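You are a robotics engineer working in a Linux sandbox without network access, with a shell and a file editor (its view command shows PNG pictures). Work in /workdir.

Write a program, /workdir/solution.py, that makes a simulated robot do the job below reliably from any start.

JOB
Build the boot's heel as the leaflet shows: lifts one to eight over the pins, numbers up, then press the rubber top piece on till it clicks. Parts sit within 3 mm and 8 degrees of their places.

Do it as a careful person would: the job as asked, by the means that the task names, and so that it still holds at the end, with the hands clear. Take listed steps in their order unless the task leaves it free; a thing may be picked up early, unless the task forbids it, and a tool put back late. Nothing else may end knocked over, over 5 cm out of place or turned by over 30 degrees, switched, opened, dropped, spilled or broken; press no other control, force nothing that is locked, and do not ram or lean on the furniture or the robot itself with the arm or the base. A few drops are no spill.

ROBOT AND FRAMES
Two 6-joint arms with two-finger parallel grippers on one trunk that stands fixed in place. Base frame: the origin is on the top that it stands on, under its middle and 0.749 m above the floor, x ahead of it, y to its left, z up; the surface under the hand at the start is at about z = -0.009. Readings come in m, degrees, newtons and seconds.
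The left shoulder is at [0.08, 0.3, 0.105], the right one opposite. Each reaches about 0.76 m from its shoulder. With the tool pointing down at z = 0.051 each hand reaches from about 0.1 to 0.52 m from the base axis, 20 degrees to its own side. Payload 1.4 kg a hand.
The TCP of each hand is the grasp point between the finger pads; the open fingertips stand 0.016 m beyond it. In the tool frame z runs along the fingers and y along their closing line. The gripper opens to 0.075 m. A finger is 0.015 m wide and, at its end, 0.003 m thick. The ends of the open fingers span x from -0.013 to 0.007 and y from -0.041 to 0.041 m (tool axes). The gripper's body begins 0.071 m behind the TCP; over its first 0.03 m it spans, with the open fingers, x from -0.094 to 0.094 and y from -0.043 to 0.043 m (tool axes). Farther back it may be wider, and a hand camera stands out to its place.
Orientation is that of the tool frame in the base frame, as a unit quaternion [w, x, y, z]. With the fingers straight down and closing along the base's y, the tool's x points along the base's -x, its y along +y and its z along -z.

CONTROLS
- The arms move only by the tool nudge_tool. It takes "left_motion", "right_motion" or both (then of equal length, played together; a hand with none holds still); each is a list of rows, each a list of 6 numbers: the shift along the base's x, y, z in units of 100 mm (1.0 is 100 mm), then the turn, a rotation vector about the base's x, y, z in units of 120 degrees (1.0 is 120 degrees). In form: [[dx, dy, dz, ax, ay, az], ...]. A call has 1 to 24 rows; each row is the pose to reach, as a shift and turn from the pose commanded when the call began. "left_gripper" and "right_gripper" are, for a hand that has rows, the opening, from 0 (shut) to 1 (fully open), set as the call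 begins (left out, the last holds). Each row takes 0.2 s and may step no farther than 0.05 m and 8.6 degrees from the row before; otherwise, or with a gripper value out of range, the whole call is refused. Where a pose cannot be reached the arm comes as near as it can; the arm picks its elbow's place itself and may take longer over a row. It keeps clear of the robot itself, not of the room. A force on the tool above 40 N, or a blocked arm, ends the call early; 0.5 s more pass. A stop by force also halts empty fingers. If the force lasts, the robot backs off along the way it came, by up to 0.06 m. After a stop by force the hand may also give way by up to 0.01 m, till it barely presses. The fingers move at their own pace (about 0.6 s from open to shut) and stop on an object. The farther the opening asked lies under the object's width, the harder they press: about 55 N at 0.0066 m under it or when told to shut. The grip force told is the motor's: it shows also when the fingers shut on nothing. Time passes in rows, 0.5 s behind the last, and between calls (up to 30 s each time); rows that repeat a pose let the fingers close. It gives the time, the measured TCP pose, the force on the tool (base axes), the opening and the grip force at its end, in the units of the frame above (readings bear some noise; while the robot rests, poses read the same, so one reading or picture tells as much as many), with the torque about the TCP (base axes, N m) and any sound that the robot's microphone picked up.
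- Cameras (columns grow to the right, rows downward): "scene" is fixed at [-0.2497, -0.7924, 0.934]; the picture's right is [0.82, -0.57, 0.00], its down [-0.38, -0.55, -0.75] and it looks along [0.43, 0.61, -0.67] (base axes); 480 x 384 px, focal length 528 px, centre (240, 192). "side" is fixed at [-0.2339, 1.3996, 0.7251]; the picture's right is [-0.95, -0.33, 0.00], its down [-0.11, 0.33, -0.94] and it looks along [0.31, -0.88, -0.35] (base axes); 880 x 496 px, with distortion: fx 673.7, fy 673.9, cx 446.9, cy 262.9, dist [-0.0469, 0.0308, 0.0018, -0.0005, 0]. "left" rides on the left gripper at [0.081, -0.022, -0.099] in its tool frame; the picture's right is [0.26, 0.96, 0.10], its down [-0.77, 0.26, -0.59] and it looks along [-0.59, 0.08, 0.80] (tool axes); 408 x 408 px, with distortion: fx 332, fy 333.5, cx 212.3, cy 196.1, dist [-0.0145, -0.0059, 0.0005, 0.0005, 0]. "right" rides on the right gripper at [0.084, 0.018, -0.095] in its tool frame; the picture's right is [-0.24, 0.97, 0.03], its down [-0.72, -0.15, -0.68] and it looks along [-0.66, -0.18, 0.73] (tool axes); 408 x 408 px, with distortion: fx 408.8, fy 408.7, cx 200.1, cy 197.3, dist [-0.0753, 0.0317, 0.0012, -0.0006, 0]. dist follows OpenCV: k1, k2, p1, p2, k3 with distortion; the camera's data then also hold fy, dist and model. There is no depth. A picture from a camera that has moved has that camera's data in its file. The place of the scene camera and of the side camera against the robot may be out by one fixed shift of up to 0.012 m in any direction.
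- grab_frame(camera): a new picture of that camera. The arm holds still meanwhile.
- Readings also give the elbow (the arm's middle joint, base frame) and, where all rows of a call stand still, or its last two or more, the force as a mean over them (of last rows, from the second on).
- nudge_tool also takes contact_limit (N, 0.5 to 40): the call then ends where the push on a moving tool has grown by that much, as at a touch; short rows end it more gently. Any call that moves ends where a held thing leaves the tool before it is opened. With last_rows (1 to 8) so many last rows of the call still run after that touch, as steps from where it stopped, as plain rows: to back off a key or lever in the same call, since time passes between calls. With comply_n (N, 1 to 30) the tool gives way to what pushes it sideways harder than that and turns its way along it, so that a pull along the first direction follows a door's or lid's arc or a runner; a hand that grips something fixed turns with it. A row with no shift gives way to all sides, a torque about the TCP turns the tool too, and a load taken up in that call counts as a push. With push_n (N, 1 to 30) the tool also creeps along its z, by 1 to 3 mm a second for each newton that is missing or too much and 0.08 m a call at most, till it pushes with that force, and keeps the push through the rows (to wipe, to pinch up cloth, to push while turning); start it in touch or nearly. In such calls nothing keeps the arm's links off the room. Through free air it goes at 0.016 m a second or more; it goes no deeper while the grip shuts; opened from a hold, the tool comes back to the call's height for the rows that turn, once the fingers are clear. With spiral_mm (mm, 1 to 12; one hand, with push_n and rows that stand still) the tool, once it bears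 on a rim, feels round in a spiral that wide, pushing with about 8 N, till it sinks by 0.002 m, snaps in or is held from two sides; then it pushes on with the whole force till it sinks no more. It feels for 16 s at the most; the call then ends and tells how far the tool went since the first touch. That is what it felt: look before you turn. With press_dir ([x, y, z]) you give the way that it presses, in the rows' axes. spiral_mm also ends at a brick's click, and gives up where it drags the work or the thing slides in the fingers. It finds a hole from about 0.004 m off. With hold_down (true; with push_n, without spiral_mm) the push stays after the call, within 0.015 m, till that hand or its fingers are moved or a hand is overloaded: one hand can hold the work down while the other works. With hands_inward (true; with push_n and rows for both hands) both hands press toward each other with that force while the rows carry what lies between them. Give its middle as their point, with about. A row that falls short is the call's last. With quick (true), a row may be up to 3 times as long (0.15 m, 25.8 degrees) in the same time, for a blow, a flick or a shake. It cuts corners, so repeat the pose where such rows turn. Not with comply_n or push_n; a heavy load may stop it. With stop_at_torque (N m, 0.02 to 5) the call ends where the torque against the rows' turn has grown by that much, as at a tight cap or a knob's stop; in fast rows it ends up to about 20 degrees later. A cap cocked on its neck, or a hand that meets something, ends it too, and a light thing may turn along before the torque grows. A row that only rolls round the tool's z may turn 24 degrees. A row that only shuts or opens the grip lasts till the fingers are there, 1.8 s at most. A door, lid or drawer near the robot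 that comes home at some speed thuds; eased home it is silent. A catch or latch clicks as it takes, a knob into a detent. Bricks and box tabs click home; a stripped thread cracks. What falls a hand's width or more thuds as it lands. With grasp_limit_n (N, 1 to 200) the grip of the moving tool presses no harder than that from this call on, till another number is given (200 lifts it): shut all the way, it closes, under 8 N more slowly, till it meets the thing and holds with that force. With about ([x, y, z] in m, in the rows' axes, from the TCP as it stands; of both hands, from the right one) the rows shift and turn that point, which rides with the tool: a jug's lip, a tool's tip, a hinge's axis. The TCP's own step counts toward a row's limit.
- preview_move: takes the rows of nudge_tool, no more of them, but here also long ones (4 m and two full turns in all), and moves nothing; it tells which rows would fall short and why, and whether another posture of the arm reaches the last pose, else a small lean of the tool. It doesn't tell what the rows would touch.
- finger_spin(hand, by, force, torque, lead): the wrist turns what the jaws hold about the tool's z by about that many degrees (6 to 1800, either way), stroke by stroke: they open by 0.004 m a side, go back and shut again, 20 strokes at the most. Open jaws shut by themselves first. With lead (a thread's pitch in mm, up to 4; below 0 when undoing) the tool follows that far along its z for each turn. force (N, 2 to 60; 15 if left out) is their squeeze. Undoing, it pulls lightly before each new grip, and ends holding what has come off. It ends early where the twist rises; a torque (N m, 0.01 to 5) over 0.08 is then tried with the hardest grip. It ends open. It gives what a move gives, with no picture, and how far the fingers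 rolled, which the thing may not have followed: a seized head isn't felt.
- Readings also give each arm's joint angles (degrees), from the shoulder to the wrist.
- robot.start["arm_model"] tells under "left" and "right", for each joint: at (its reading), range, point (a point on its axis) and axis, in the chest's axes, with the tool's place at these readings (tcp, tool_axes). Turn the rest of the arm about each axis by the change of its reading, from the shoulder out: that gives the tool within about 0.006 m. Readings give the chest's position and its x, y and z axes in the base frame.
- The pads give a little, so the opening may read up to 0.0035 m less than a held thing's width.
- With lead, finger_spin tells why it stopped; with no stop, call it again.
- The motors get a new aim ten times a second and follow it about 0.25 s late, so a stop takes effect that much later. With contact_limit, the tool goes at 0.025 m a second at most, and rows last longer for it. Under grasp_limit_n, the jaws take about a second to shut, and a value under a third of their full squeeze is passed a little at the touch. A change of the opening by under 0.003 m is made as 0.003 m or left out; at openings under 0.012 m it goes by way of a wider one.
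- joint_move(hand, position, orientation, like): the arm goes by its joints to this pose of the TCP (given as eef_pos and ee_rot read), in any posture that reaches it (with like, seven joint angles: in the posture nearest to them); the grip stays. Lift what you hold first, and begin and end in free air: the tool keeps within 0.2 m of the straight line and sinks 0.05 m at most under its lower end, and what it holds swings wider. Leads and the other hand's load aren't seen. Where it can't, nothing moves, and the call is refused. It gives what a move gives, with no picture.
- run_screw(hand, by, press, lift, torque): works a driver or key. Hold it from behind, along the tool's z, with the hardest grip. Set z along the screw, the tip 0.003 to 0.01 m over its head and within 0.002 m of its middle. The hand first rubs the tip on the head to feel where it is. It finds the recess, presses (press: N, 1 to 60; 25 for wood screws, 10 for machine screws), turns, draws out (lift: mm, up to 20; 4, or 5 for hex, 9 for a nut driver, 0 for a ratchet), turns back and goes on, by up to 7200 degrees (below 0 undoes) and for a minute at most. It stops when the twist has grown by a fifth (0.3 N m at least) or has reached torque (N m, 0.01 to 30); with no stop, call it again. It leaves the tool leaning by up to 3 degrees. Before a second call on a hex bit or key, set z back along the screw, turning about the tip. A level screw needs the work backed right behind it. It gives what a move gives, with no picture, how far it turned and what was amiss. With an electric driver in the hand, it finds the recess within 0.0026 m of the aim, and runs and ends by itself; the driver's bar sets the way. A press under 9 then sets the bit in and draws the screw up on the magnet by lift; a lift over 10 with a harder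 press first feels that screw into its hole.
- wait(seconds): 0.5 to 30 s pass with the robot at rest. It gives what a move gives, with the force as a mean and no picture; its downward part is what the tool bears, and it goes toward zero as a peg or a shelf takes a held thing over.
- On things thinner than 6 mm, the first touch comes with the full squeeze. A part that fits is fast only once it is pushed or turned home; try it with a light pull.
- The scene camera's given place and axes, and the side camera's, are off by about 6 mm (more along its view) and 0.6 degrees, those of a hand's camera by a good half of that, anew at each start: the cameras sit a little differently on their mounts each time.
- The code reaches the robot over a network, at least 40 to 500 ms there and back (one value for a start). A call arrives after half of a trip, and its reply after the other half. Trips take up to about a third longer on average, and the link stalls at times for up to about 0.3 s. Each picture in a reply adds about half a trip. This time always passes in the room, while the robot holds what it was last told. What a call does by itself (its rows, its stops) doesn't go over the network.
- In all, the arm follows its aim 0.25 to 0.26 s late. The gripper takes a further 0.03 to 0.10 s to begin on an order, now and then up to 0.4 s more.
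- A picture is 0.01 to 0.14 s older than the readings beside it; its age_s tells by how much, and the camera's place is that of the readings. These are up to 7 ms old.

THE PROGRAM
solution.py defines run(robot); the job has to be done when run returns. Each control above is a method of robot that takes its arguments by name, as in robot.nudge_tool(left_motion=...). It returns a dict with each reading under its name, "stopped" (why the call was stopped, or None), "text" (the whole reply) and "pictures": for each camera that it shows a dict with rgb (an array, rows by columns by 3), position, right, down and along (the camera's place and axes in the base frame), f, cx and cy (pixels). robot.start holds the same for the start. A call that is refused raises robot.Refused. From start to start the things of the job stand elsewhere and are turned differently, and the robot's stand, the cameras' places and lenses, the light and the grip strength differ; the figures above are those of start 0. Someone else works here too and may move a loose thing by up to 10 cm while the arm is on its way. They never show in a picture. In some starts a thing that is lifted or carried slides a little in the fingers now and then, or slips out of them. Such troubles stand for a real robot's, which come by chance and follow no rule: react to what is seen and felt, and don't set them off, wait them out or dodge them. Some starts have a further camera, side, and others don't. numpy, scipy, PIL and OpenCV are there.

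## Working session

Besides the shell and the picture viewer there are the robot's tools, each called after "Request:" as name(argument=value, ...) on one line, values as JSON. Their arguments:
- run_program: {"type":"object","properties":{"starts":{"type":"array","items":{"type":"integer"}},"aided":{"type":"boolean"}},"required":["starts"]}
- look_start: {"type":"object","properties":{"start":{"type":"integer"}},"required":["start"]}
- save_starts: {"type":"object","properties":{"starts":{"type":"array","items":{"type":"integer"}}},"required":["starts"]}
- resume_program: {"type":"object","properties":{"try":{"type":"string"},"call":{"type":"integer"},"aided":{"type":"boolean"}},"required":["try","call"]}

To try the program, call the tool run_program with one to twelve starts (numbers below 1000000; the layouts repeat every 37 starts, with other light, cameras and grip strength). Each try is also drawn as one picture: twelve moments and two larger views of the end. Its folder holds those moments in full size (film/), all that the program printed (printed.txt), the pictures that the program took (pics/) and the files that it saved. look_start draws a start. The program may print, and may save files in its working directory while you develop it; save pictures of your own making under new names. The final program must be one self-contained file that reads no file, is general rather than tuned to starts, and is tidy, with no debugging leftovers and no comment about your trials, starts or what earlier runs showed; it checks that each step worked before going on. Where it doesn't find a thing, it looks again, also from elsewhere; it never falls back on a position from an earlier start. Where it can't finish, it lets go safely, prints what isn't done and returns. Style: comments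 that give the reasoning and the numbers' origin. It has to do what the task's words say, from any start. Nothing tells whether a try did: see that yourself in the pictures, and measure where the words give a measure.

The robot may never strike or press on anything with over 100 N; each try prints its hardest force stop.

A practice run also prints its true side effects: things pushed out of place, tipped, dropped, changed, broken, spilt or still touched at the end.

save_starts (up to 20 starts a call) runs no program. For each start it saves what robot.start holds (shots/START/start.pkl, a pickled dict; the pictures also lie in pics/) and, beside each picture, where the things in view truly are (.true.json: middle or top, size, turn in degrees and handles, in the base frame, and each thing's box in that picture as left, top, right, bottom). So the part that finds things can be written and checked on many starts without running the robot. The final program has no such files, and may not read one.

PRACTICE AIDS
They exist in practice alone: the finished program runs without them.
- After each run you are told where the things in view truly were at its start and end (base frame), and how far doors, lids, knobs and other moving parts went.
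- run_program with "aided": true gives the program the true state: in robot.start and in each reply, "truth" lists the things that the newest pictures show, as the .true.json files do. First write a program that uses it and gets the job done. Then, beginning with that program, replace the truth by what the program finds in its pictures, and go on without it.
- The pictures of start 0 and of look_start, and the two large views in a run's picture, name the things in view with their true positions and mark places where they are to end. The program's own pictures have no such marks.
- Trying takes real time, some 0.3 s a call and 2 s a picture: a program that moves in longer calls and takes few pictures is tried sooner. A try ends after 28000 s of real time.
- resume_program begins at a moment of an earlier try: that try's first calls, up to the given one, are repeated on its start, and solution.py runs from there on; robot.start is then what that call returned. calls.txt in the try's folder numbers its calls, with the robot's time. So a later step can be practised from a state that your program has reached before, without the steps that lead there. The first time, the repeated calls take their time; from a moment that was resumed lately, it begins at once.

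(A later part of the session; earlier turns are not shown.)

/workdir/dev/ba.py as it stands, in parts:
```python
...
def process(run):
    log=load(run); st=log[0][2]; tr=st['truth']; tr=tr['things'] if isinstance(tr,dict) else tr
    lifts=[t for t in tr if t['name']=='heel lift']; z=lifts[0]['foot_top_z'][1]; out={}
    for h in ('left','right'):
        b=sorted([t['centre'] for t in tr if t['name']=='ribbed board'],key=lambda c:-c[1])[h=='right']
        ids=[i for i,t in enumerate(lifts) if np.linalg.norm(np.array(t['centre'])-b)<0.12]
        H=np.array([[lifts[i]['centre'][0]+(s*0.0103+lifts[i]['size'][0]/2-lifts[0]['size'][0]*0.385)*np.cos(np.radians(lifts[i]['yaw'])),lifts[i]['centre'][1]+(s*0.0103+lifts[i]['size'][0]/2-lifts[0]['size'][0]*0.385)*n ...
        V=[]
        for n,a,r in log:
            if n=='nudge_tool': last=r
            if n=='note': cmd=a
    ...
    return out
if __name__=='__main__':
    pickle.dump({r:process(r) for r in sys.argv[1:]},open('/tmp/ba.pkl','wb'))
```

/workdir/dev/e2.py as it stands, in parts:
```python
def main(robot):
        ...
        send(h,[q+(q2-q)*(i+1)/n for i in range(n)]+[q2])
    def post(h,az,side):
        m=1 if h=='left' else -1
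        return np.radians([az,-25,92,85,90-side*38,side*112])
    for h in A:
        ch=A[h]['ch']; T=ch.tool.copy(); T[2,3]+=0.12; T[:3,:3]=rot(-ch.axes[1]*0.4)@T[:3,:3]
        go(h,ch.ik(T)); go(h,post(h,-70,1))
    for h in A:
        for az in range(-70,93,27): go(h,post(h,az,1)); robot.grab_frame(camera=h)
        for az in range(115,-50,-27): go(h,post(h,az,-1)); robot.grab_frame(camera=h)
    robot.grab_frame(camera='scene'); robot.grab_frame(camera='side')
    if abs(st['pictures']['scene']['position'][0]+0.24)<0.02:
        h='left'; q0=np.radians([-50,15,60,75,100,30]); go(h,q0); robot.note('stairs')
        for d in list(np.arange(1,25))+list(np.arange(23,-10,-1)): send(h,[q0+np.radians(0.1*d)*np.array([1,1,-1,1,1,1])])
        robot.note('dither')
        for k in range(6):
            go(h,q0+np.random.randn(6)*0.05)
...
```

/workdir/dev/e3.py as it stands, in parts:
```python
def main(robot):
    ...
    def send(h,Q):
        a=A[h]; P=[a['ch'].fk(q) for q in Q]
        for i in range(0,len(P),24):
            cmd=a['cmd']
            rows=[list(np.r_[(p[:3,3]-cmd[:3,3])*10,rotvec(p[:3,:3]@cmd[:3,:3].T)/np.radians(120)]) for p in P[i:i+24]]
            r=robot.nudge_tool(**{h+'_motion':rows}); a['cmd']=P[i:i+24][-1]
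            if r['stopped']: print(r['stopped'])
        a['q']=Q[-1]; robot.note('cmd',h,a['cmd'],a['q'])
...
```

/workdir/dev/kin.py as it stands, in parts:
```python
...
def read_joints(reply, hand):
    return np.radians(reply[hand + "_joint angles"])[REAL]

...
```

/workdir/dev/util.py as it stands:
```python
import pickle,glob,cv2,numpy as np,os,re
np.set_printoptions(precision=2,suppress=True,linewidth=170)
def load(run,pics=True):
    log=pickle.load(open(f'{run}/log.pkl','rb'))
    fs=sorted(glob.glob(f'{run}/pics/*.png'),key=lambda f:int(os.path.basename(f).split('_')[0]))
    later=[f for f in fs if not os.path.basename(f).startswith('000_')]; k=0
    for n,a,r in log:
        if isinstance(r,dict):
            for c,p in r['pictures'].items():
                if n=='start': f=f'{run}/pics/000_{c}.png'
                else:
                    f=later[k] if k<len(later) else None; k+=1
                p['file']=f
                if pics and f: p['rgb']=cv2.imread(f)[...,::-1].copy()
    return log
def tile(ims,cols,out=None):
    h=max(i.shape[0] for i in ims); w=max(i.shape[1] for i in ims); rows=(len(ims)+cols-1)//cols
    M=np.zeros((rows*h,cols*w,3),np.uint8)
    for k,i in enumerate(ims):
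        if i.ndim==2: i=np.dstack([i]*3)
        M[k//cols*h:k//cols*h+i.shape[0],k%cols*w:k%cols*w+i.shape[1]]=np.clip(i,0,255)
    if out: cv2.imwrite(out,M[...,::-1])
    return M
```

```bash
cd /workdir/dev; mkdir -p src
cat > src/a_base.py <<'E'
"""Stack a boot's heel: lifts one to eight over the two pins, then the rubber top piece.

The arms are soft and their readings are off by millimetres and degrees, so the program
  1. sweeps both hand cameras over the bench and finds the parts, the boot and the leaflet,
  2. fits the arms' errors and the things' places together to all that it has seen (Map),
  3. takes each part by its edges, measures how it sits in the fingers, threads it on the pins
     and looks whether it lies home before it takes the next.
Lengths are in metres and angles in radians unless a name or a comment says otherwise.
"""
import itertools

import cv2
import numpy as np
from scipy import ndimage
from scipy.spatial.transform import Rotation

MM, DEG = 1e-3, np.pi / 180
UP = np.array([0.0, 0.0, 1.0])
HANDS = ("left", "right")

# The kit at its middle size, measured in rectified hand-camera pictures. It comes larger or
# smaller as a whole; Map fits that factor. A part's frame lies in its top face midway between
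# the holes, with x toward the flat edge. The heel's frame lies likewise on the bare sole.
TOP = 9                                   # the top piece goes on like a ninth lift
HOLES = np.array([[-10.575, 0, 0], [10.575, 0, 0]]) * MM
HOLE_RADIUS = 2.8 * MM
FLAT_EDGE = 22.3 * MM                     # the same on all parts
LIFT_THICK, TOP_THICK = 6.0 * MM, 8.3 * MM
RIB_HEIGHT = 16.5 * MM                    # of the boards' ribs over the bench
SEAT_HEIGHT = 130 * MM                    # of the sole at the pins, over the bench
PIN_LENGTH, PIN_RADIUS = 53 * MM, 2.1 * MM

# The printed numbers, one character a millimetre, with the flat edge to the right.
NUMBERS = """
....+++... .......... ..++##+... .....+++.. .++++++++. .......... .++++++++. ..........
..+###+... ..+####+.. .+######+. .....###.. .########. ...+##++.. +########+ ..+####+..
.+####+... .+##++##+. +###++###. ....+###.. .###+++++. ..##++##+. +########+ .+#+++##+.
.##+##+... .##+..+##. +##+..###. ...+#+##.. .##+...... .+#+..+++. .....+###. .##...+##.
.+..##+... ......+##. ......###. ...#++##.. .##++++... .##....... .....+##+. .##...+##.
....##+... ......+#+. ...++###+. ..+#..##.. +#######.. .##++++... ....+##+.. .+#+..+#+.
....##+... .....+##+. ...+###+.. .+#+..##.. +########. .##++###+. ....+##+.. ..+####+..
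....##+... ....+##+.. ...+####+. .#+...##.. .+#+++###+ .##++++##. ...+##+... .+##++##..
....##+... ...+##+... ......+##. +#++++##+. ......+##+ .##+...##. ...+##+... .##...+##.
....##+... ..+#+..... +++...+##+ +########+ .++...+##+ .##....##. ..+###.... +##....##.
...+##+... .+##...... +##+.+###. .+++++##++ +##+..+##+ .+#+..+##. ..+##+.... +##....##.
.########+ .###+++++. .########. ......##.. +########. .+##++##+. ..+##+.... .##++++#+.
+########+ +########+ ..#####+.. ......++.. ++#####+.. ..+####+.. ..+##+.... ..+####+..
.++++++++. ..++...+.. .......... .......... ...++++... ....++.... ...++..... ..........
"""

# The hand in its tool frame, from the fingers' silhouettes; y counts outward from a pad.
FINGER_TIP = np.array([6.0, 1.0, 15.0]) * MM     # the corner that a hand camera sees as the tip
FINGER_HULL = np.array([[6, 0, 15], [6, 3, 15], [-7, 0, 15], [10, 0, 5], [10, 4, 5],
                        [24, 0, -52], [24, 30, -52], [-48, 0, -52]]) * MM
GRIPPER_FRONT = np.array([[-60, -90, -56], [-60, 90, -56], [40, 90, -66], [40, -90, -66]]) * MM


class Trouble(Exception):
    """A step did not work out; the text says how."""


def part_size(number):
    """Length, width and thickness: each part is a little smaller than the one before."""
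    return np.array([(57.25 - 1.63 * (number - 1)) * MM, (54.97 - 2.04 * (number - 1)) * MM,
                     TOP_THICK if number == TOP else LIFT_THICK])


def part_outline(number, count=60):
    """Evenly spaced points and tangents round a part's top face: half an ellipse, two
    sides that close in by 0.75 mm, and the flat edge. The face ends 0.35 mm inside the width."""
    length, width, _ = part_size(number)
    half, waist = width / 2 - 0.35 * MM, -1.5 * MM
    turn = np.linspace(0, np.pi, 40)
    back = np.c_[waist - (length - FLAT_EDGE + waist) * np.sin(turn), half * np.cos(turn)]
    end = half - 0.75 * MM
    ring = np.vstack([back, [FLAT_EDGE - MM, -end], [FLAT_EDGE, MM - end], [FLAT_EDGE, end - MM],
                      [FLAT_EDGE - MM, end], back[:1]])
    run = np.r_[0, np.cumsum(norm(np.diff(ring, axis=0)))]
    spots = (np.arange(count) + 0.5) / count * run[-1]
    points, ahead = (np.c_[np.interp(s, run, ring[:, 0]), np.interp(s, run, ring[:, 1]), 0 * s]
                     for s in (spots, spots + 0.1 * MM))
    return points, unit(ahead - points)


# ---------------------------------------------------------------------------------- geometry

def norm(vectors):
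    return np.linalg.norm(vectors, axis=-1)


def unit(vectors):
    return vectors / (norm(vectors)[..., None] + 1e-12)


def rot(vector):
    return cv2.Rodrigues(np.asarray(vector, float))[0]


def rotvec(matrix):
    return Rotation.from_matrix(matrix).as_rotvec()


def pose(rotation=np.eye(3), place=(0, 0, 0)):
    frame = np.eye(4)
    frame[:3, :3], frame[:3, 3] = rotation, place
    return frame


def flat_pose(place, yaw=0.0):
    return pose(rot(UP * yaw), place)


def yaw_of(frame):
    return np.arctan2(frame[1, 0], frame[0, 0])


def tilt_of(frame):
    return np.arccos(np.clip(frame[2, 2], -1, 1))


def inv(frame):
    return pose(frame[:3, :3].T, -frame[:3, :3].T @ frame[:3, 3])


def apply(frame, points):
    return np.asarray(points) @ frame[:3, :3].T + frame[:3, 3]


def nudged(frame, change):
    """The frame shifted by change[:3] and turned about its own origin by change[3:]."""
    return pose(rot(change[3:]) @ frame[:3, :3], frame[:3, 3] + change[:3])


def change_to(goal, frame):
    """The change for which nudged(frame, change) is the goal."""
    return np.r_[goal[:3, 3] - frame[:3, 3], rotvec(goal[:3, :3] @ frame[:3, :3].T)]


def raised(frame, height):
    return pose(frame[:3, :3], frame[:3, 3] + UP * height)


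def grid(half_x, half_y, step):
    """Points of the plane z = 0, laid out like a picture taken from above."""
    nx, ny = round(half_x / step), round(half_y / step)
    x, y = np.meshgrid(np.arange(-nx, nx + 1) * step, np.arange(ny, -ny - 1, -1) * step)
    return np.dstack([x, y, 0 * x])


def circle(radius, count):
    turn = np.arange(count) * 2 * np.pi / count
    return radius * np.c_[np.cos(turn), np.sin(turn), 0 * turn]


def blur(image, sigma):
    return cv2.GaussianBlur(np.asarray(image, np.float32), (0, 0), sigma)


def peaks(score, spacing, least):
    """Indices of the local maxima above `least`, best first."""
    found = np.argwhere((score == ndimage.maximum_filter(score, spacing)) & (score > least))
    return [tuple(index) for index in found[np.argsort(-score[tuple(found.T)])]]


def read_tool(reply, hand):
    w, x, y, z = reply[hand + "_ee_rot"]
    return pose(Rotation.from_quat([x, y, z, w]).as_matrix(), reply[hand + "_eef_pos"])


def camera_pose(picture):
    axes = np.array([picture["right"], picture["down"], picture["along"]], float).T
    u, _, vt = np.linalg.svd(axes)
    return pose(u @ vt, picture["position"])


class Chain:
    """One arm's kinematics as its motors read them."""

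    REAL = [0, 1, 3, 4, 5, 6]             # the model's third joint is a dummy

    def __init__(self, start, hand):
        model = start["arm_model"][hand]
        chest = pose(np.array(start["chest axes"]).T, start["chest position"])
        self.hand = hand
        self.at = np.radians(model["at"])[self.REAL]
        self.low, self.high = np.radians(model["range"])[self.REAL].T
        self.points = apply(chest, np.array(model["point"])[self.REAL])
        self.axes = unit(np.array(model["axis"])[self.REAL] @ chest[:3, :3].T)
        self.tool = read_tool(start, hand)
        self.mount = inv(self.tool) @ camera_pose(start["pictures"][hand])

    def links(self, q):
        """The tool's frame, and each joint's point and axis."""
        frame, points, axes = np.eye(4), [], []
        for point, axis, turn in zip(self.points, self.axes, q - self.at):
            points.append(apply(frame, point))
            axes.append(frame[:3, :3] @ axis)
            turned = rot(axis * turn)
            frame = frame @ pose(turned, point - turned @ point)
        return frame @ self.tool, np.array(points), np.array(axes)

    def fk(self, q):
        return self.links(q)[0]

    def jacobian(self, q, point=None):
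        tool, points, axes = self.links(q)
        point = tool[:3, 3] if point is None else point
        return np.vstack([np.cross(axes, point - points).T, axes.T])

    def ik(self, goal, q):
        """The joint angles near q for this tool frame, or None where they are out of range."""
        for _ in range(25):
            tool, points, axes = self.links(q)
            miss = change_to(goal, tool)
            if np.abs(miss).max() < 2e-5:
                return q
            jac = np.vstack([np.cross(axes, tool[:3, 3] - points).T, axes.T])
            step = np.linalg.solve(jac.T @ jac + 1e-5 * np.eye(6), jac.T @ miss)
            q = q + step * min(1, 0.5 / np.abs(step).max())
        return None


E
cat > src/b_see.py <<'E'
# ---------------------------------------------------------------------------------- pictures

class View:
    """One hand-camera picture. `pose` is the best guess at where the camera truly was."""

    def __init__(self, picture, arm, q, lag, width):
        self.rgb = np.asarray(picture["rgb"], np.uint8)
        self.focal = np.array([picture["f"], picture.get("fy", picture["f"])])
        self.centre = np.array([picture["cx"], picture["cy"]]) - 0.5
        self.dist = np.asarray(picture.get("dist", np.zeros(5)), float)
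        self.pose = camera_pose(picture)
        self.arm, self.lag, self.width = arm, lag, width
        self.q = arm.ik(self.pose @ inv(arm.mount), q)    # finer than the rounded joint readings
        self.free = np.ones(self.rgb.shape[:2], np.uint8)
        self.sightings = []

    def project(self, points, camera=None):
        local = apply(inv(self.pose if camera is None else camera), points)
        x, y = np.moveaxis(local[..., :2] / np.maximum(local[..., 2:], 0.005), -1, 0)
        k1, k2, p1, p2, k3 = self.dist
        r2 = np.minimum(x * x + y * y, 1.0)               # the lens model ends with the picture
        gain = 1 + r2 * (k1 + r2 * (k2 + r2 * k3)) + 2 * np.clip(p1 * y + p2 * x, -0.01, 0.01)
        return np.stack([x * gain + p2 * r2, y * gain + p1 * r2], -1) * self.focal + self.centre

    def sample(self, pixels, image=None):
        image = np.asarray(self.rgb if image is None else image, np.float32)
        flat = np.clip(pixels.reshape(-1, 2), -9, 9999).astype(np.float32)
        rows = np.resize(flat, (len(flat) // 256 + 1, 256, 2))      # remap wants a picture's shape
        values = cv2.remap(image, rows, None, cv2.INTER_LINEAR)
        return values.reshape(-1, *image.shape[2:])[:len(flat)].reshape(
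            *pixels.shape[:-1], *image.shape[2:])

    def shows(self, pixels):
        return self.sample(pixels, self.free) > 0.99

    def hide(self, points, camera=None, rim=3):
        """Leave out of account what lies behind the convex hull of these points."""
        hull = cv2.convexHull(self.project(points, camera).round().astype(np.int32))
        cv2.fillConvexPoly(self.free, hull, 0)
        cv2.polylines(self.free, [hull], True, 0, 2 * rim)

    def hide_hand(self, mount):
        self.free[:] = 0
        self.free[2:-2, 2:-2] = 1
        self.hide(GRIPPER_FRONT, mount)
        for side in (-1, 1):
            self.hide((FINGER_HULL + [0, self.width / 2, 0]) * [1, side, 1], mount)

    def warmth(self):
        """Red against green: below 0 on the green or blue mat, near 0 on grey things and well
        above it on leather and wood. The grey fingers tell the camera's colour cast."""
        red, green, _ = np.moveaxis(blur(self.rgb, 0.8), -1, 0)
        return (red - green) / (red + green + 20)


class Sighting:
    """Points of a thing (in its frame, at middle size) seen at pixels, along given directions."""

    def __init__(self, points, pixels, normals, sigma):
        self.points, self.pixels, self.normals = points, pixels, normals
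        self.sigma = np.broadcast_to(sigma, len(points))

    def __add__(self, other):
        return Sighting(*(np.concatenate([vars(self)[key], vars(other)[key]])
                          for key in ("points", "pixels", "normals", "sigma")))

    def misfit(self, view, frame, scale, camera=None):
        """Residuals in sigmas, their gradients by the points' places, and those places."""
        places = apply(frame, self.points * scale)
        probes = places + np.vstack([np.zeros(3), 1e-5 * np.eye(3)])[:, None]
        miss = ((view.project(probes, camera) - self.pixels) * self.normals).sum(-1) / self.sigma
        return miss[0], (miss[1:] - miss[0]).T / 1e-5, places


def spot_sighting(points, pixels, sigma):
    return Sighting(np.repeat(points, 2, 0), np.repeat(pixels, 2, 0),
                    np.tile(np.eye(2), (len(points), 1)), sigma)


def by_change(gradient, places, origin):
    """Gradients by the points' places, turned into gradients by a change of their frame."""
    return np.c_[gradient, np.cross(places - origin, gradient)]


def find_fingertips(views):
    """The fingers stand still in the picture while the mat passes behind them."""
    view = views[0]
    mat = np.percentile([v.rgb[..., 1] - v.rgb[..., 0].astype(np.float32) for v in views], 80, 0)
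    low, high = np.percentile(mat, [8, 70])
    labels = ndimage.label(mat < low + 0.45 * (high - low))[0]
    tips, pixels = [], []
    for side in (-1, 1):
        tip = (FINGER_TIP + [0, view.width / 2, 0]) * [1, side, 1]
        end, root = view.project([tip, tip - [0.015, 0, 0.03]], view.arm.mount)
        label = labels[tuple(np.clip(root[::-1].astype(int), 0, np.array(mat.shape) - 1))]
        finger = np.argwhere(labels == label)[:, ::-1]
        finger = finger[norm(finger - end) < 60]
        if label and len(finger):
            along = unit(end - root)
            reach = finger @ along
            apex = finger[reach > reach.max() - 1.5].mean(0)
            if norm(apex - end) < 45 and apex.min() > 3 and apex[0] < mat.shape[1] - 4:
                tips.append(tip)
                pixels.append(apex + along * (reach.max() - apex @ along + 0.3))
    return spot_sighting(np.reshape(tips, (-1, 3)), np.reshape(pixels, (-1, 2)), 0.8)


def centre_hole(view, frame, place):
    """The middle of the dark round hole near this place in the frame's plane, or None."""
    spots = grid(4.4 * MM, 4.4 * MM, 0.2 * MM)
    radius = norm(spots)
    for _ in range(3):
        pixels = view.project(place + spots @ frame[:3, :3].T)
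        red = view.sample(pixels, view.rgb[..., 0])
        dark = np.median(red[radius < 1.8 * MM])
        light = np.median(red[abs(radius - 4 * MM) < 0.4 * MM])
        if dark > 0.8 * light or not view.shows(pixels[radius < 3 * MM]).all():
            return None
        weight = np.clip(0.5 + ((dark + light) / 2 - red) / (0.4 * (light - dark) + 1), 0, 1)
        weight *= radius < 3.8 * MM
        place = place + frame[:3, :3] @ np.tensordot(weight, spots, 2) / weight.sum()
    misshape = abs(weight - (radius < HOLE_RADIUS)).sum() / (radius < HOLE_RADIUS).sum()
    return place if misshape < 0.5 else None


def number_scores(view, frame, scale):
    """How well the face between the holes matches each number: odd ones are printed light on
    dark leather and even ones dark on light."""
    ink = np.array([[".+#".find(c) / 2 for c in row.replace(" ", "")]
                    for row in NUMBERS.strip().split("\n")], np.float32)
    pixels = view.project(apply(frame, grid(6 * MM, 9 * MM, 0.5 * MM) * scale))
    face = blur(view.sample(pixels, view.rgb[..., 1]), 0.8)
    scores = []
    for index, glyph in enumerate(np.hsplit(ink, 8)):
        glyph = blur(cv2.resize(np.pad(glyph.repeat(4, 0).repeat(4, 1), [(9, 9), (5, 5)]),
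                                face.shape[::-1], interpolation=cv2.INTER_AREA), 1.3)
        scores.append((-1) ** index * cv2.matchTemplate(face, glyph, cv2.TM_CCOEFF_NORMED).item())
    return np.array(scores) * (view.shows(pixels).mean() > 0.9)


def find_hole_pairs(view, plane, reach):
    """Pairs of holes within `reach` of the plane's origin, each way round: (frame, scale)."""
    places = apply(plane, grid(reach, reach, 0.8 * MM))
    pixels = view.project(places)
    red = blur(np.log(view.sample(pixels, view.rgb[..., 0]) + 15), 0.7)
    rim = np.min([np.roll(red, step, (0, 1)) for step in circle(5, 12)[:, :2].round().astype(int)],
                 axis=0)
    darker = blur(rim - blur(red, 1.3), 0.9) * view.shows(pixels)
    holes = [centre_hole(view, plane, places[index]) for index in peaks(darker, 9, 0.1)[:40]]
    for first, second in itertools.permutations([h for h in holes if h is not None], 2):
        scale = norm(second - first) / norm(HOLES[1] - HOLES[0])
        if 0.8 < scale < 1.22:
            ahead, normal = unit(second - first), plane[:3, 2]
            yield pose(np.c_[ahead, np.cross(normal, ahead), normal], (first + second) / 2), scale


def find_lifts(view, plane, reach):
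    """The lifts whose numbers show in about this plane: {number: (frame, scale, match)}."""
    found, best = {}, {}
    for frame, scale in find_hole_pairs(view, plane, reach):
        scores = number_scores(view, frame, scale)
        number = int(scores.argmax()) + 1
        if scores.max() > 0.72:
            merit = scores.max() + 0.5 * outline_support(view, frame, scale, number)
            if merit > best.get(number, 0):               # the outline tells an 8's way round
                best[number], found[number] = merit, (frame, scale, scores.max())
    return {number: lift for number, lift in found.items()
            if all(best[number] >= best[other] or norm(lift[0][:3, 3] - rival[0][:3, 3]) > 5 * MM
                   for other, rival in found.items())}


def edge_profiles(view, frame, scale, points, tangents, reach):
    """Colours across a thing's edges. Gives the edges' pixels and outward normals, the steps
    along the normals (half pixels, to `reach`), the colours and their change at each step."""
    pixels = view.project(apply(frame, points * scale))
    along = unit(view.project(apply(frame, points * scale + tangents * 0.1 * MM)) - pixels)
    normals = along[:, ::-1] * [-1, 1]
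    steps = np.arange(-2 * reach, 2 * reach + 1) / 2
    spots = (pixels[:, None, None] + normals[:, None, None] * steps[:, None, None]
             + along[:, None, None] * np.arange(-2, 3)[:, None])
    colours = np.log(view.sample(spots).mean(2) + 12)
    change = norm(ndimage.gaussian_filter1d(colours, 1.4, axis=1, order=1, mode="nearest")) * 2
    return pixels, normals, steps, colours, change * view.shows(spots).all(2)


def outline_support(view, frame, scale, number):
    """The share of a part's outline along which the picture has an edge."""
    pixels, _, _, _, change = edge_profiles(view, frame, scale, *part_outline(number), 3)
    shown = view.shows(pixels)
    return np.minimum(change[shown, 2:-2].max(1, initial=0) / 0.08, 1).sum() / max(shown.sum(), 20)


E
cat > src/c_map.py <<'E'
# ---------------------------------------------------------------------------------- the map

class Thing:
    """Something whose frame Map fits. With a height (over the bench, at middle size) it is
    taken to lie level there, give or take `leeway`."""

    def __init__(self, frame, height=None, leeway=0.3 * MM):
        self.frame, self.height, self.leeway = frame, height, leeway


class Map:
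    """A least-squares fit of both arms' errors, the kit's size, the bench's height and the
    things' frames to all sightings so far."""

    # An arm's errors: how large each may be, and what it is on average. Both come from fitting
    # camera poses that were measured on the lifts' holes.
    SPREAD = np.r_[np.array([1, 1, 1, 2.5, 2.5, 2.5]) * DEG,          # the joints' zeros
                   np.array([0.01, 0.4, 0.5, 0.7, 0.7, 0.01]) * DEG,  # sag per lever of the hand
                   np.full(6, 0.08 * DEG),                            # backlash
                   np.full(12, 0.5 * DEG),                            # eccentric encoders
                   np.full(3, 4 * MM), np.full(3, 0.3 * DEG),         # the camera on the hand
                   np.full(3, 8 * MM), np.full(3, 0.3 * DEG)]         # the arm on the bench
    USUAL = np.r_[np.zeros(12), np.array([0.17, 0.05, 0.02, 0.06, 0.02, 0.06]) * DEG, np.zeros(24)]
    JITTER = np.array([0.08, 0.04, 0.04, 0.06, 0.06, 0.06]) * DEG     # what that model leaves over
    SIZE = len(SPREAD)

    def __init__(self):
        self.errors = {hand: self.USUAL.copy() for hand in HANDS}
        self.scale, self.bench = 1.0, -5 * MM
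        self.views, self.fingertips = [], {}

    def mount(self, arm):
        return nudged(arm.mount, self.errors[arm.hand][30:36])

    @staticmethod
    def joint_terms(arm, q, lag):
        """The matrix that turns an arm's first 30 errors into errors of its joint angles."""
        hand = apply(arm.fk(q), [-0.03, 0, -0.1])
        lever = -arm.jacobian(q, hand)[2] / [1, 0.3, 0.3, 0.1, 0.1, 0.1]
        lever[2] -= 0.9                   # the elbow's usual load counts as part of its zero
        swing = q - np.radians([0, 0, 90, 75, 90, 0])
        terms = np.ones(6), lever, np.clip(lag / (0.4 * DEG), -1, 1), np.sin(swing), np.cos(swing) - 1
        return np.hstack([np.diag(term) for term in terms])

    def true_tool(self, arm, q, lag=np.zeros(6), terms=None):
        errors = self.errors[arm.hand]
        terms = self.joint_terms(arm, q, lag) if terms is None else terms
        foot = pose(place=arm.points[0])
        return nudged(foot, errors[36:]) @ inv(foot) @ arm.fk(q + terms @ errors[:30])

    def add(self, view):
        view.terms = self.joint_terms(view.arm, view.q, view.lag)
        view.jacobian = view.arm.jacobian(view.q, view.pose[:3, 3])
        view.jitter = np.zeros(6)
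        self.place(view)
        view.hide_hand(self.mount(view.arm))
        self.views.append(view)

    def place(self, view):
        view.tool = self.true_tool(view.arm, view.q + view.jitter, terms=view.terms)
        view.pose = view.tool @ self.mount(view.arm)

    def fit(self, rounds=3, tolerance=3.0):
        """Gauss-Newton; residuals beyond `tolerance` sigmas count less and less."""
        views = [view for view in self.views if view.sightings]
        things = list(dict.fromkeys(thing for view in views for thing, _ in view.sightings))
        first = {"left": 2, "right": 2 + self.SIZE}
        first.update({thing: 2 + 2 * self.SIZE + 6 * i for i, thing in enumerate(things)})
        count = 2 + 2 * self.SIZE + 6 * len(things)
        for _ in range(rounds):
            rows = self.prior_rows(things, first, count)
            normal, jitters = rows.T @ rows, []
            for view in views:
                rows, own = self.view_rows(view, first, count, tolerance)
                jitters.append(np.linalg.solve(own.T @ own, own.T @ rows))
                normal += rows.T @ (rows - own @ jitters[-1])     # the view's jitter drops out
            step = np.r_[-np.linalg.solve(normal[:-1, :-1], normal[:-1, -1]), 1]
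            self.scale, self.bench = self.scale + step[0], self.bench + step[1]
            for hand in HANDS:
                self.errors[hand] += step[first[hand]:][:self.SIZE]
            for thing in things:
                thing.frame = nudged(thing.frame, step[first[thing]:][:6])
            for view, jitter in zip(views, jitters):
                view.jitter -= jitter @ step
                self.place(view)
        for view in self.views:
            if not view.sightings:
                self.place(view)

    def prior_rows(self, things, first, count):
        """What is known beforehand, as rows of gradients with the residual in the last column."""
        rows = np.c_[np.eye(count), np.zeros(count)]
        rows[0, -1], rows[1, -1] = self.scale - 1, self.bench + 5 * MM
        spread = np.r_[0.03, 8 * MM, self.SPREAD, self.SPREAD,
                       np.tile([0.05, 0.05, 0.05, 1, 1, 1], len(things))]
        tips = []
        for hand in HANDS:
            rows[first[hand]:first[hand] + self.SIZE, -1] = self.errors[hand] - self.USUAL
        for hand, (view, sighting) in self.fingertips.items():
            mount = self.mount(view.arm)
            miss, gradient, places = sighting.misfit(view, np.eye(4), 1, mount)
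            tips.append(np.c_[np.zeros((len(miss), count)), miss])
            tips[-1][:, first[hand] + 30:][:, :6] = -by_change(gradient, places, mount[:3, 3])
        for thing in things:
            if thing.height is not None:
                z = first[thing] + 2
                rows[z, :2] = -thing.height, -1
                rows[z, -1] = thing.frame[2, 3] - self.bench - thing.height * self.scale
                rows[z + 1:z + 3, -1] = np.cross(UP, thing.frame[:3, 2])[:2]
                spread[z:z + 3] = thing.leeway, 0.1 * DEG, 0.1 * DEG
        return np.vstack([rows / spread[:, None]] + tips)

    def view_rows(self, view, first, count, tolerance):
        """A view's rows as in prior_rows, and their gradients by its own joint jitter."""
        arm, camera = view.arm, view.pose[:3, 3]
        rows = [np.c_[np.zeros((6, count)), view.jitter / self.JITTER]]
        own = [np.diag(1 / self.JITTER)]
        for thing, sighting in view.sightings:
            miss, gradient, places = sighting.misfit(view, thing.frame, self.scale)
            weight = (1 + (miss / tolerance) ** 2) ** -0.5
            miss, gradient = miss * weight, gradient * weight[:, None]
            by_camera = -by_change(gradient, places, camera)
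            own.append(by_camera @ view.jacobian)
            block = np.c_[np.zeros((len(miss), count)), miss]
            block[:, 0] = (gradient * (places - thing.frame[:3, 3])).sum(1) / self.scale
            block[:, first[thing]:][:, :6] = by_change(gradient, places, thing.frame[:3, 3])
            block[:, first[arm.hand]:][:, :self.SIZE] = np.c_[
                own[-1] @ view.terms, by_camera @ np.kron(np.eye(2), view.tool[:3, :3]),
                -by_change(gradient, places, arm.points[0])]
            rows.append(block)
        return np.vstack(rows), np.vstack(own)


E
cat > off1.py <<'E'
import sys,time,json
exec(''.join(open(f'/workdir/dev/src/{n}.py').read() for n in('a_base','b_see','c_map')))
from util import *
def build(runs,verbose=True):
    M=Map(); arms=None; things={}; t0=time.time(); sc=[]
    for run in runs:
        log=load(run); st=log[0][2]; arms=arms or {h:Chain(st,h) for h in HANDS}; V={h:[] for h in HANDS}
        for n,a,r in log:
            if n=='nudge_tool': last=r
            if n=='note' and a[0]=='cmd': cmd=a
            if n=='grab_frame' and a['camera'] in HANDS:
                h=a['camera']; q=np.radians(last[h+'_joint angles'])[Chain.REAL]
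                V[h].append(View(r['pictures'][h],arms[h],q,q-cmd[3],last[h+'_width']))
        if not M.fingertips:
            for h in HANDS: M.fingertips[h]=(V[h][0],find_fingertips(V[h]))
            M.fit()
        for h in HANDS:
            for v in V[h]:
                M.add(v); z=M.bench+RIB_HEIGHT+LIFT_THICK; c=v.pose[:3,3]+v.pose[:3,2]*(z-v.pose[2,3])/v.pose[2,2]
                for k,(f,s,m) in find_lifts(v,flat_pose(c),0.3).items():
                    t=things.setdefault(k,Thing(f,RIB_HEIGHT+LIFT_THICK)); sc.append((m,outline_support(v,f,s,k),outline_support(v,f@flat_pose([0,0,0],np.pi),s,k),np.sort(number_scores(v,f,s))[-2]))
                    d=change_to(f,t.frame)
                    if norm(d[:3])>0.07 or abs(d[5])>0.3: print('odd',k,d,sc[-1]); continue
                    v.sightings.append((t,spot_sighting(HOLES,v.project(apply(f,HOLES*s)),0.12)))
        t1=time.time(); M.fit(4,1000); M.fit(3)
    if verbose:
        res=np.concatenate([s.misfit(v,t.frame,M.scale)[0] for v in M.views for t,s in v.sightings])*0.12
        s=int(runs[0].split('start')[-1]); T=json.load(open(f'/workdir/shots/{s}/pics/000_scene.true.json'))['things']; L=[t for t in T if t['name']=='heel lift']
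        ts=sum(sum(t['size'][:2]) for t in L)/sum(part_size(k)[:2].sum() for k in range(1,9))
        e=np.array([apply(things[k].frame,[(FLAT_EDGE-part_size(k)[0]/2)*ts,0,-0.003])-L[k-1]['centre'] for k in things])*1000
        print(s,'n',[sum(t is things.get(k) for v in M.views for t,_ in v.sightings) for k in range(1,9)],'res %.2f %.2f'%(res.std(),abs(res).max()),'scale %.3f/%.3f'%(M.scale,ts),'err',e.mean(0),e.std(0),'t %.1f %.1f'%(t1-t0,time.time()-t1),np.min(sc,0)[:2],np.max(sc,0)[2:])
        print('   jitter',np.degrees([v.jitter for v in M.views if v.sightings]).std(0),'tips',[M.fingertips[h][1].misfit(M.fingertips[h][0],np.eye(4),1,M.mount(arms[h]))[0].round(1) for h in HANDS])
    return M,arms,things
if __name__=='__main__':
    for s in(0,3,7,14,20,21,26,28):
        M,arms,things=build([f'/workdir/runs/007_start{s}']); pickle.dump((M,arms,things),open(f'/tmp/map{s}.pkl','wb'))
        if s==0: M0=M
    M,arms,things=build(['/workdir/runs/007_start0','/workdir/runs/005_start0'])
    for h in HANDS:
        for m in(M0,M): e=m.errors[h]; print(h,np.degrees(e[:30]).round(1),e[30:33]*1000,np.degrees(e[33:36]),e[36:39]*1000,np.degrees(e[39:]))
    M.fingertips={}; M.fit(); print([M.errors[h][30:33]*1000 for h in HANDS])
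E
export OMP_NUM_THREADS=1; python3 off1.py
```

```text
odd 8 [ 0.01 -0.08  0.    0.    0.    0.06] (np.float64(0.886301577091217), np.float64(0.9806413014729818), np.float64(0.9386878331502279), np.float64(0.849881112575531))
0 n [1, 7, 5, 4, 6, 3, 7, 6] res 0.05 0.18 scale 0.995/0.984 err [-3.73 -3.92 -4.32] [0.95 3.02 0.27] t 2.1 0.1 [0.86 0.91] [0.99 0.91]
   jitter [0.04 0.   0.01 0.02 0.02 0.01] tips [array([ 0.5,  0.1,  0.1, -0.1]), array([-0.1, -0.1, -0.1, -0.2])]
odd 2 [ 0.02  0.08  0.    0.    0.   -0.  ] (np.float64(0.9072809219360352), np.float64(0.9950513203938802), np.float64(0.7799878438313802), np.float64(0.7068201899528503))
3 n [5, 4, 5, 7, 2, 8, 5, 5] res 0.06 0.22 scale 1.020/1.013 err [-4.11 -0.4  -0.87] [2.35 1.29 0.19] t 2.1 0.1 [0.9  0.94] [1.  0.9]
   jitter [0.02 0.   0.01 0.02 0.03 0.01] tips [array([ 0.2,  0.5,  0.2, -0.6]), array([ 0.3,  0. , -0.3, -0.1])]
odd 1 [ 0.   -0.07  0.    0.    0.    0.04] (np.float64(0.9688125848770142), np.float64(0.9481277465820312), np.float64(0.8115797678629557), np.float64(0.7174235582351685))
7 n [4, 10, 6, 3, 3, 7, 2, 4] res 0.07 0.23 scale 1.034/1.029 err [-3.08 -0.15 -0.51] [0.94 0.77 0.21] t 2.1 0.1 [0.85 0.75] [0.98 0.9 ]
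   jitter [0.02 0.   0.   0.01 0.02 0.01] tips [array([ 0.3, -0.2, -0. ,  0. ]), array([ 0. , -0.4,  0.1,  0.3])]
14 n [4, 4, 7, 7, 5, 5, 3, 4] res 0.05 0.22 scale 0.975/0.961 err [11.74  1.66 -5.6 ] [3.68 1.92 0.08] t 2.1 0.1 [0.89 0.92] [1.   0.88]
   jitter [0.04 0.01 0.01 0.02 0.03 0.02] tips [array([ 0.1,  0.3, -0. , -0.2]), array([-0.2, -0.4,  0.1,  0.3])]
odd 8 [ 0.   -0.02  0.   -0.   -0.   -3.13] (np.float64(0.9445306062698364), np.float64(0.9909100850423177), np.float64(1.0), np.float64(0.8689189553260803))
20 n [0, 2, 4, 5, 4, 3, 0, 1] res 0.06 0.18 scale 1.040/1.035 err [ 1.37  0.03 -1.46] [2.01 0.65 0.07] t 1.8 0.0 [0.8  0.75] [1.  0.9]
   jitter [0.04 0.   0.01 0.02 0.01 0.01] tips [array([ 0. , -0. , -0.1,  0. ]), array([ 0.1, -0.2])]
21 n [8, 0, 2, 6, 2, 6, 10, 2] res 0.07 0.52 scale 1.016/0.985 err [-2.22  3.46 -5.51] [1.06 5.88 0.14] t 2.0 0.1 [0.92 0.88] [0.97 0.9 ]
   jitter [0.03 0.   0.01 0.02 0.02 0.01] tips [array([ 0. ,  0.9,  0.3, -1.1]), array([-0.2, -0.7,  0. ,  0.6])]
odd 2 [ 0.02  0.07  0.    0.    0.   -0.09] (np.float64(0.9671425819396973), np.float64(1.0), np.float64(0.7879132588704427), np.float64(0.7197085618972778))
26 n [4, 7, 8, 1, 11, 4, 9, 3] res 0.06 0.19 scale 0.971/0.962 err [-3.66 -3.03 -0.64] [2.04 1.35 0.14] t 2.2 0.1 [0.91 0.94] [0.95 0.92]
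   jitter [0.03 0.01 0.01 0.02 0.02 0.02] tips [array([ 0.3,  0.4,  0.1, -0.3]), array([ 0.2, -0.2, -0.2,  0.1])]
28 n [3, 6, 8, 4, 11, 3, 9, 3] res 0.06 0.18 scale 1.030/1.018 err [10.93 -0.76 -3.19] [4.74 1.95 0.17] t 2.3 0.1 [0.85 0.91] [0.98 0.88]
   jitter [0.05 0.01 0.01 0.04 0.03 0.02] tips [array([ 0.1,  0.3, -0.1, -0.5]), array([-0.1,  0.1,  0.6, -0.2])]
odd 8 [ 0.01 -0.08  0.    0.    0.    0.06] (np.float64(0.886301577091217), np.float64(0.9806413014729818), np.float64(0.9386878331502279), np.float64(0.849881112575531))
0 n [39, 45, 41, 38, 43, 40, 41, 44] res 0.06 0.26 scale 0.983/0.984 err [-6.24 -2.96  0.37] [0.28 1.29 0.3 ] t 9.7 0.5 [0.86 0.84] [0.99 0.91]
   jitter [0.07 0.02 0.02 0.04 0.05 0.02] tips [array([ 0.7,  0.5, -1.3,  0. ]), array([ 2.1,  0.1, -0.6,  0.4])]
left [-0.5  1.3  0.3  0.5 -3.3  0.9  0.   0.1 -0.   0.1  0.2 -0.   0.1  0.1 -0.   0.  -0.   0.1  0.1 -0.1 -0.  -0.  -0.1  0.3  0.2 -0.   0.   0.   0.  -0. ] [ 2.29 -0.34  2.32] [-0.05  0.05  0.09] [1.82 5.84 5.53] [ 0.46 -0.86  0.03]
left [-0.5  0.8  1.1  0.3 -3.2  1.   0.   0.2  0.5  0.5  1.   0.   0.2  0.   0.   0.   0.1  0.1  0.1  0.4 -0.3 -0.3 -0.   0.   0.2 -0.   0.3  0.2  0.2  0. ] [ 2.68 -0.35  1.36] [-0.03  0.19  0.04] [2.25 1.25 3.61] [ 0.54 -1.42 -0.04]
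right [ 0.   0.4  0.1  0.6  0.2  0.5  0.   0.  -0.   0.   0.4 -0.   0.1  0.   0.   0.1 -0.   0.  -0.1 -0.  -0.   0.  -0.3 -0.  -0.1 -0.   0.  -0.  -0.  -0. ] [4.33 1.65 1.49] [ 0.19  0.07 -0.03] [-1.82 -5.84  2.17] [-0.05 -0.53 -0.01]
right [-0.2  0.1  0.4  0.5  0.1  0.4  0.   0.6  0.5  0.6  0.3  0.   0.2  0.   0.   0.   0.1  0.1 -0.   0.   0.1 -0.8 -0.3 -0.   0.1  0.5  0.   0.1  0.2 -0.1] [5.91 1.86 0.97] [ 0.25 -0.26  0.05] [-2.25 -1.24 -0.87] [ 0.15 -1.06  0.07]
[array([ 3.43, -0.46,  1.2 ]), array([6.82, 1.6 , 0.52])]
```

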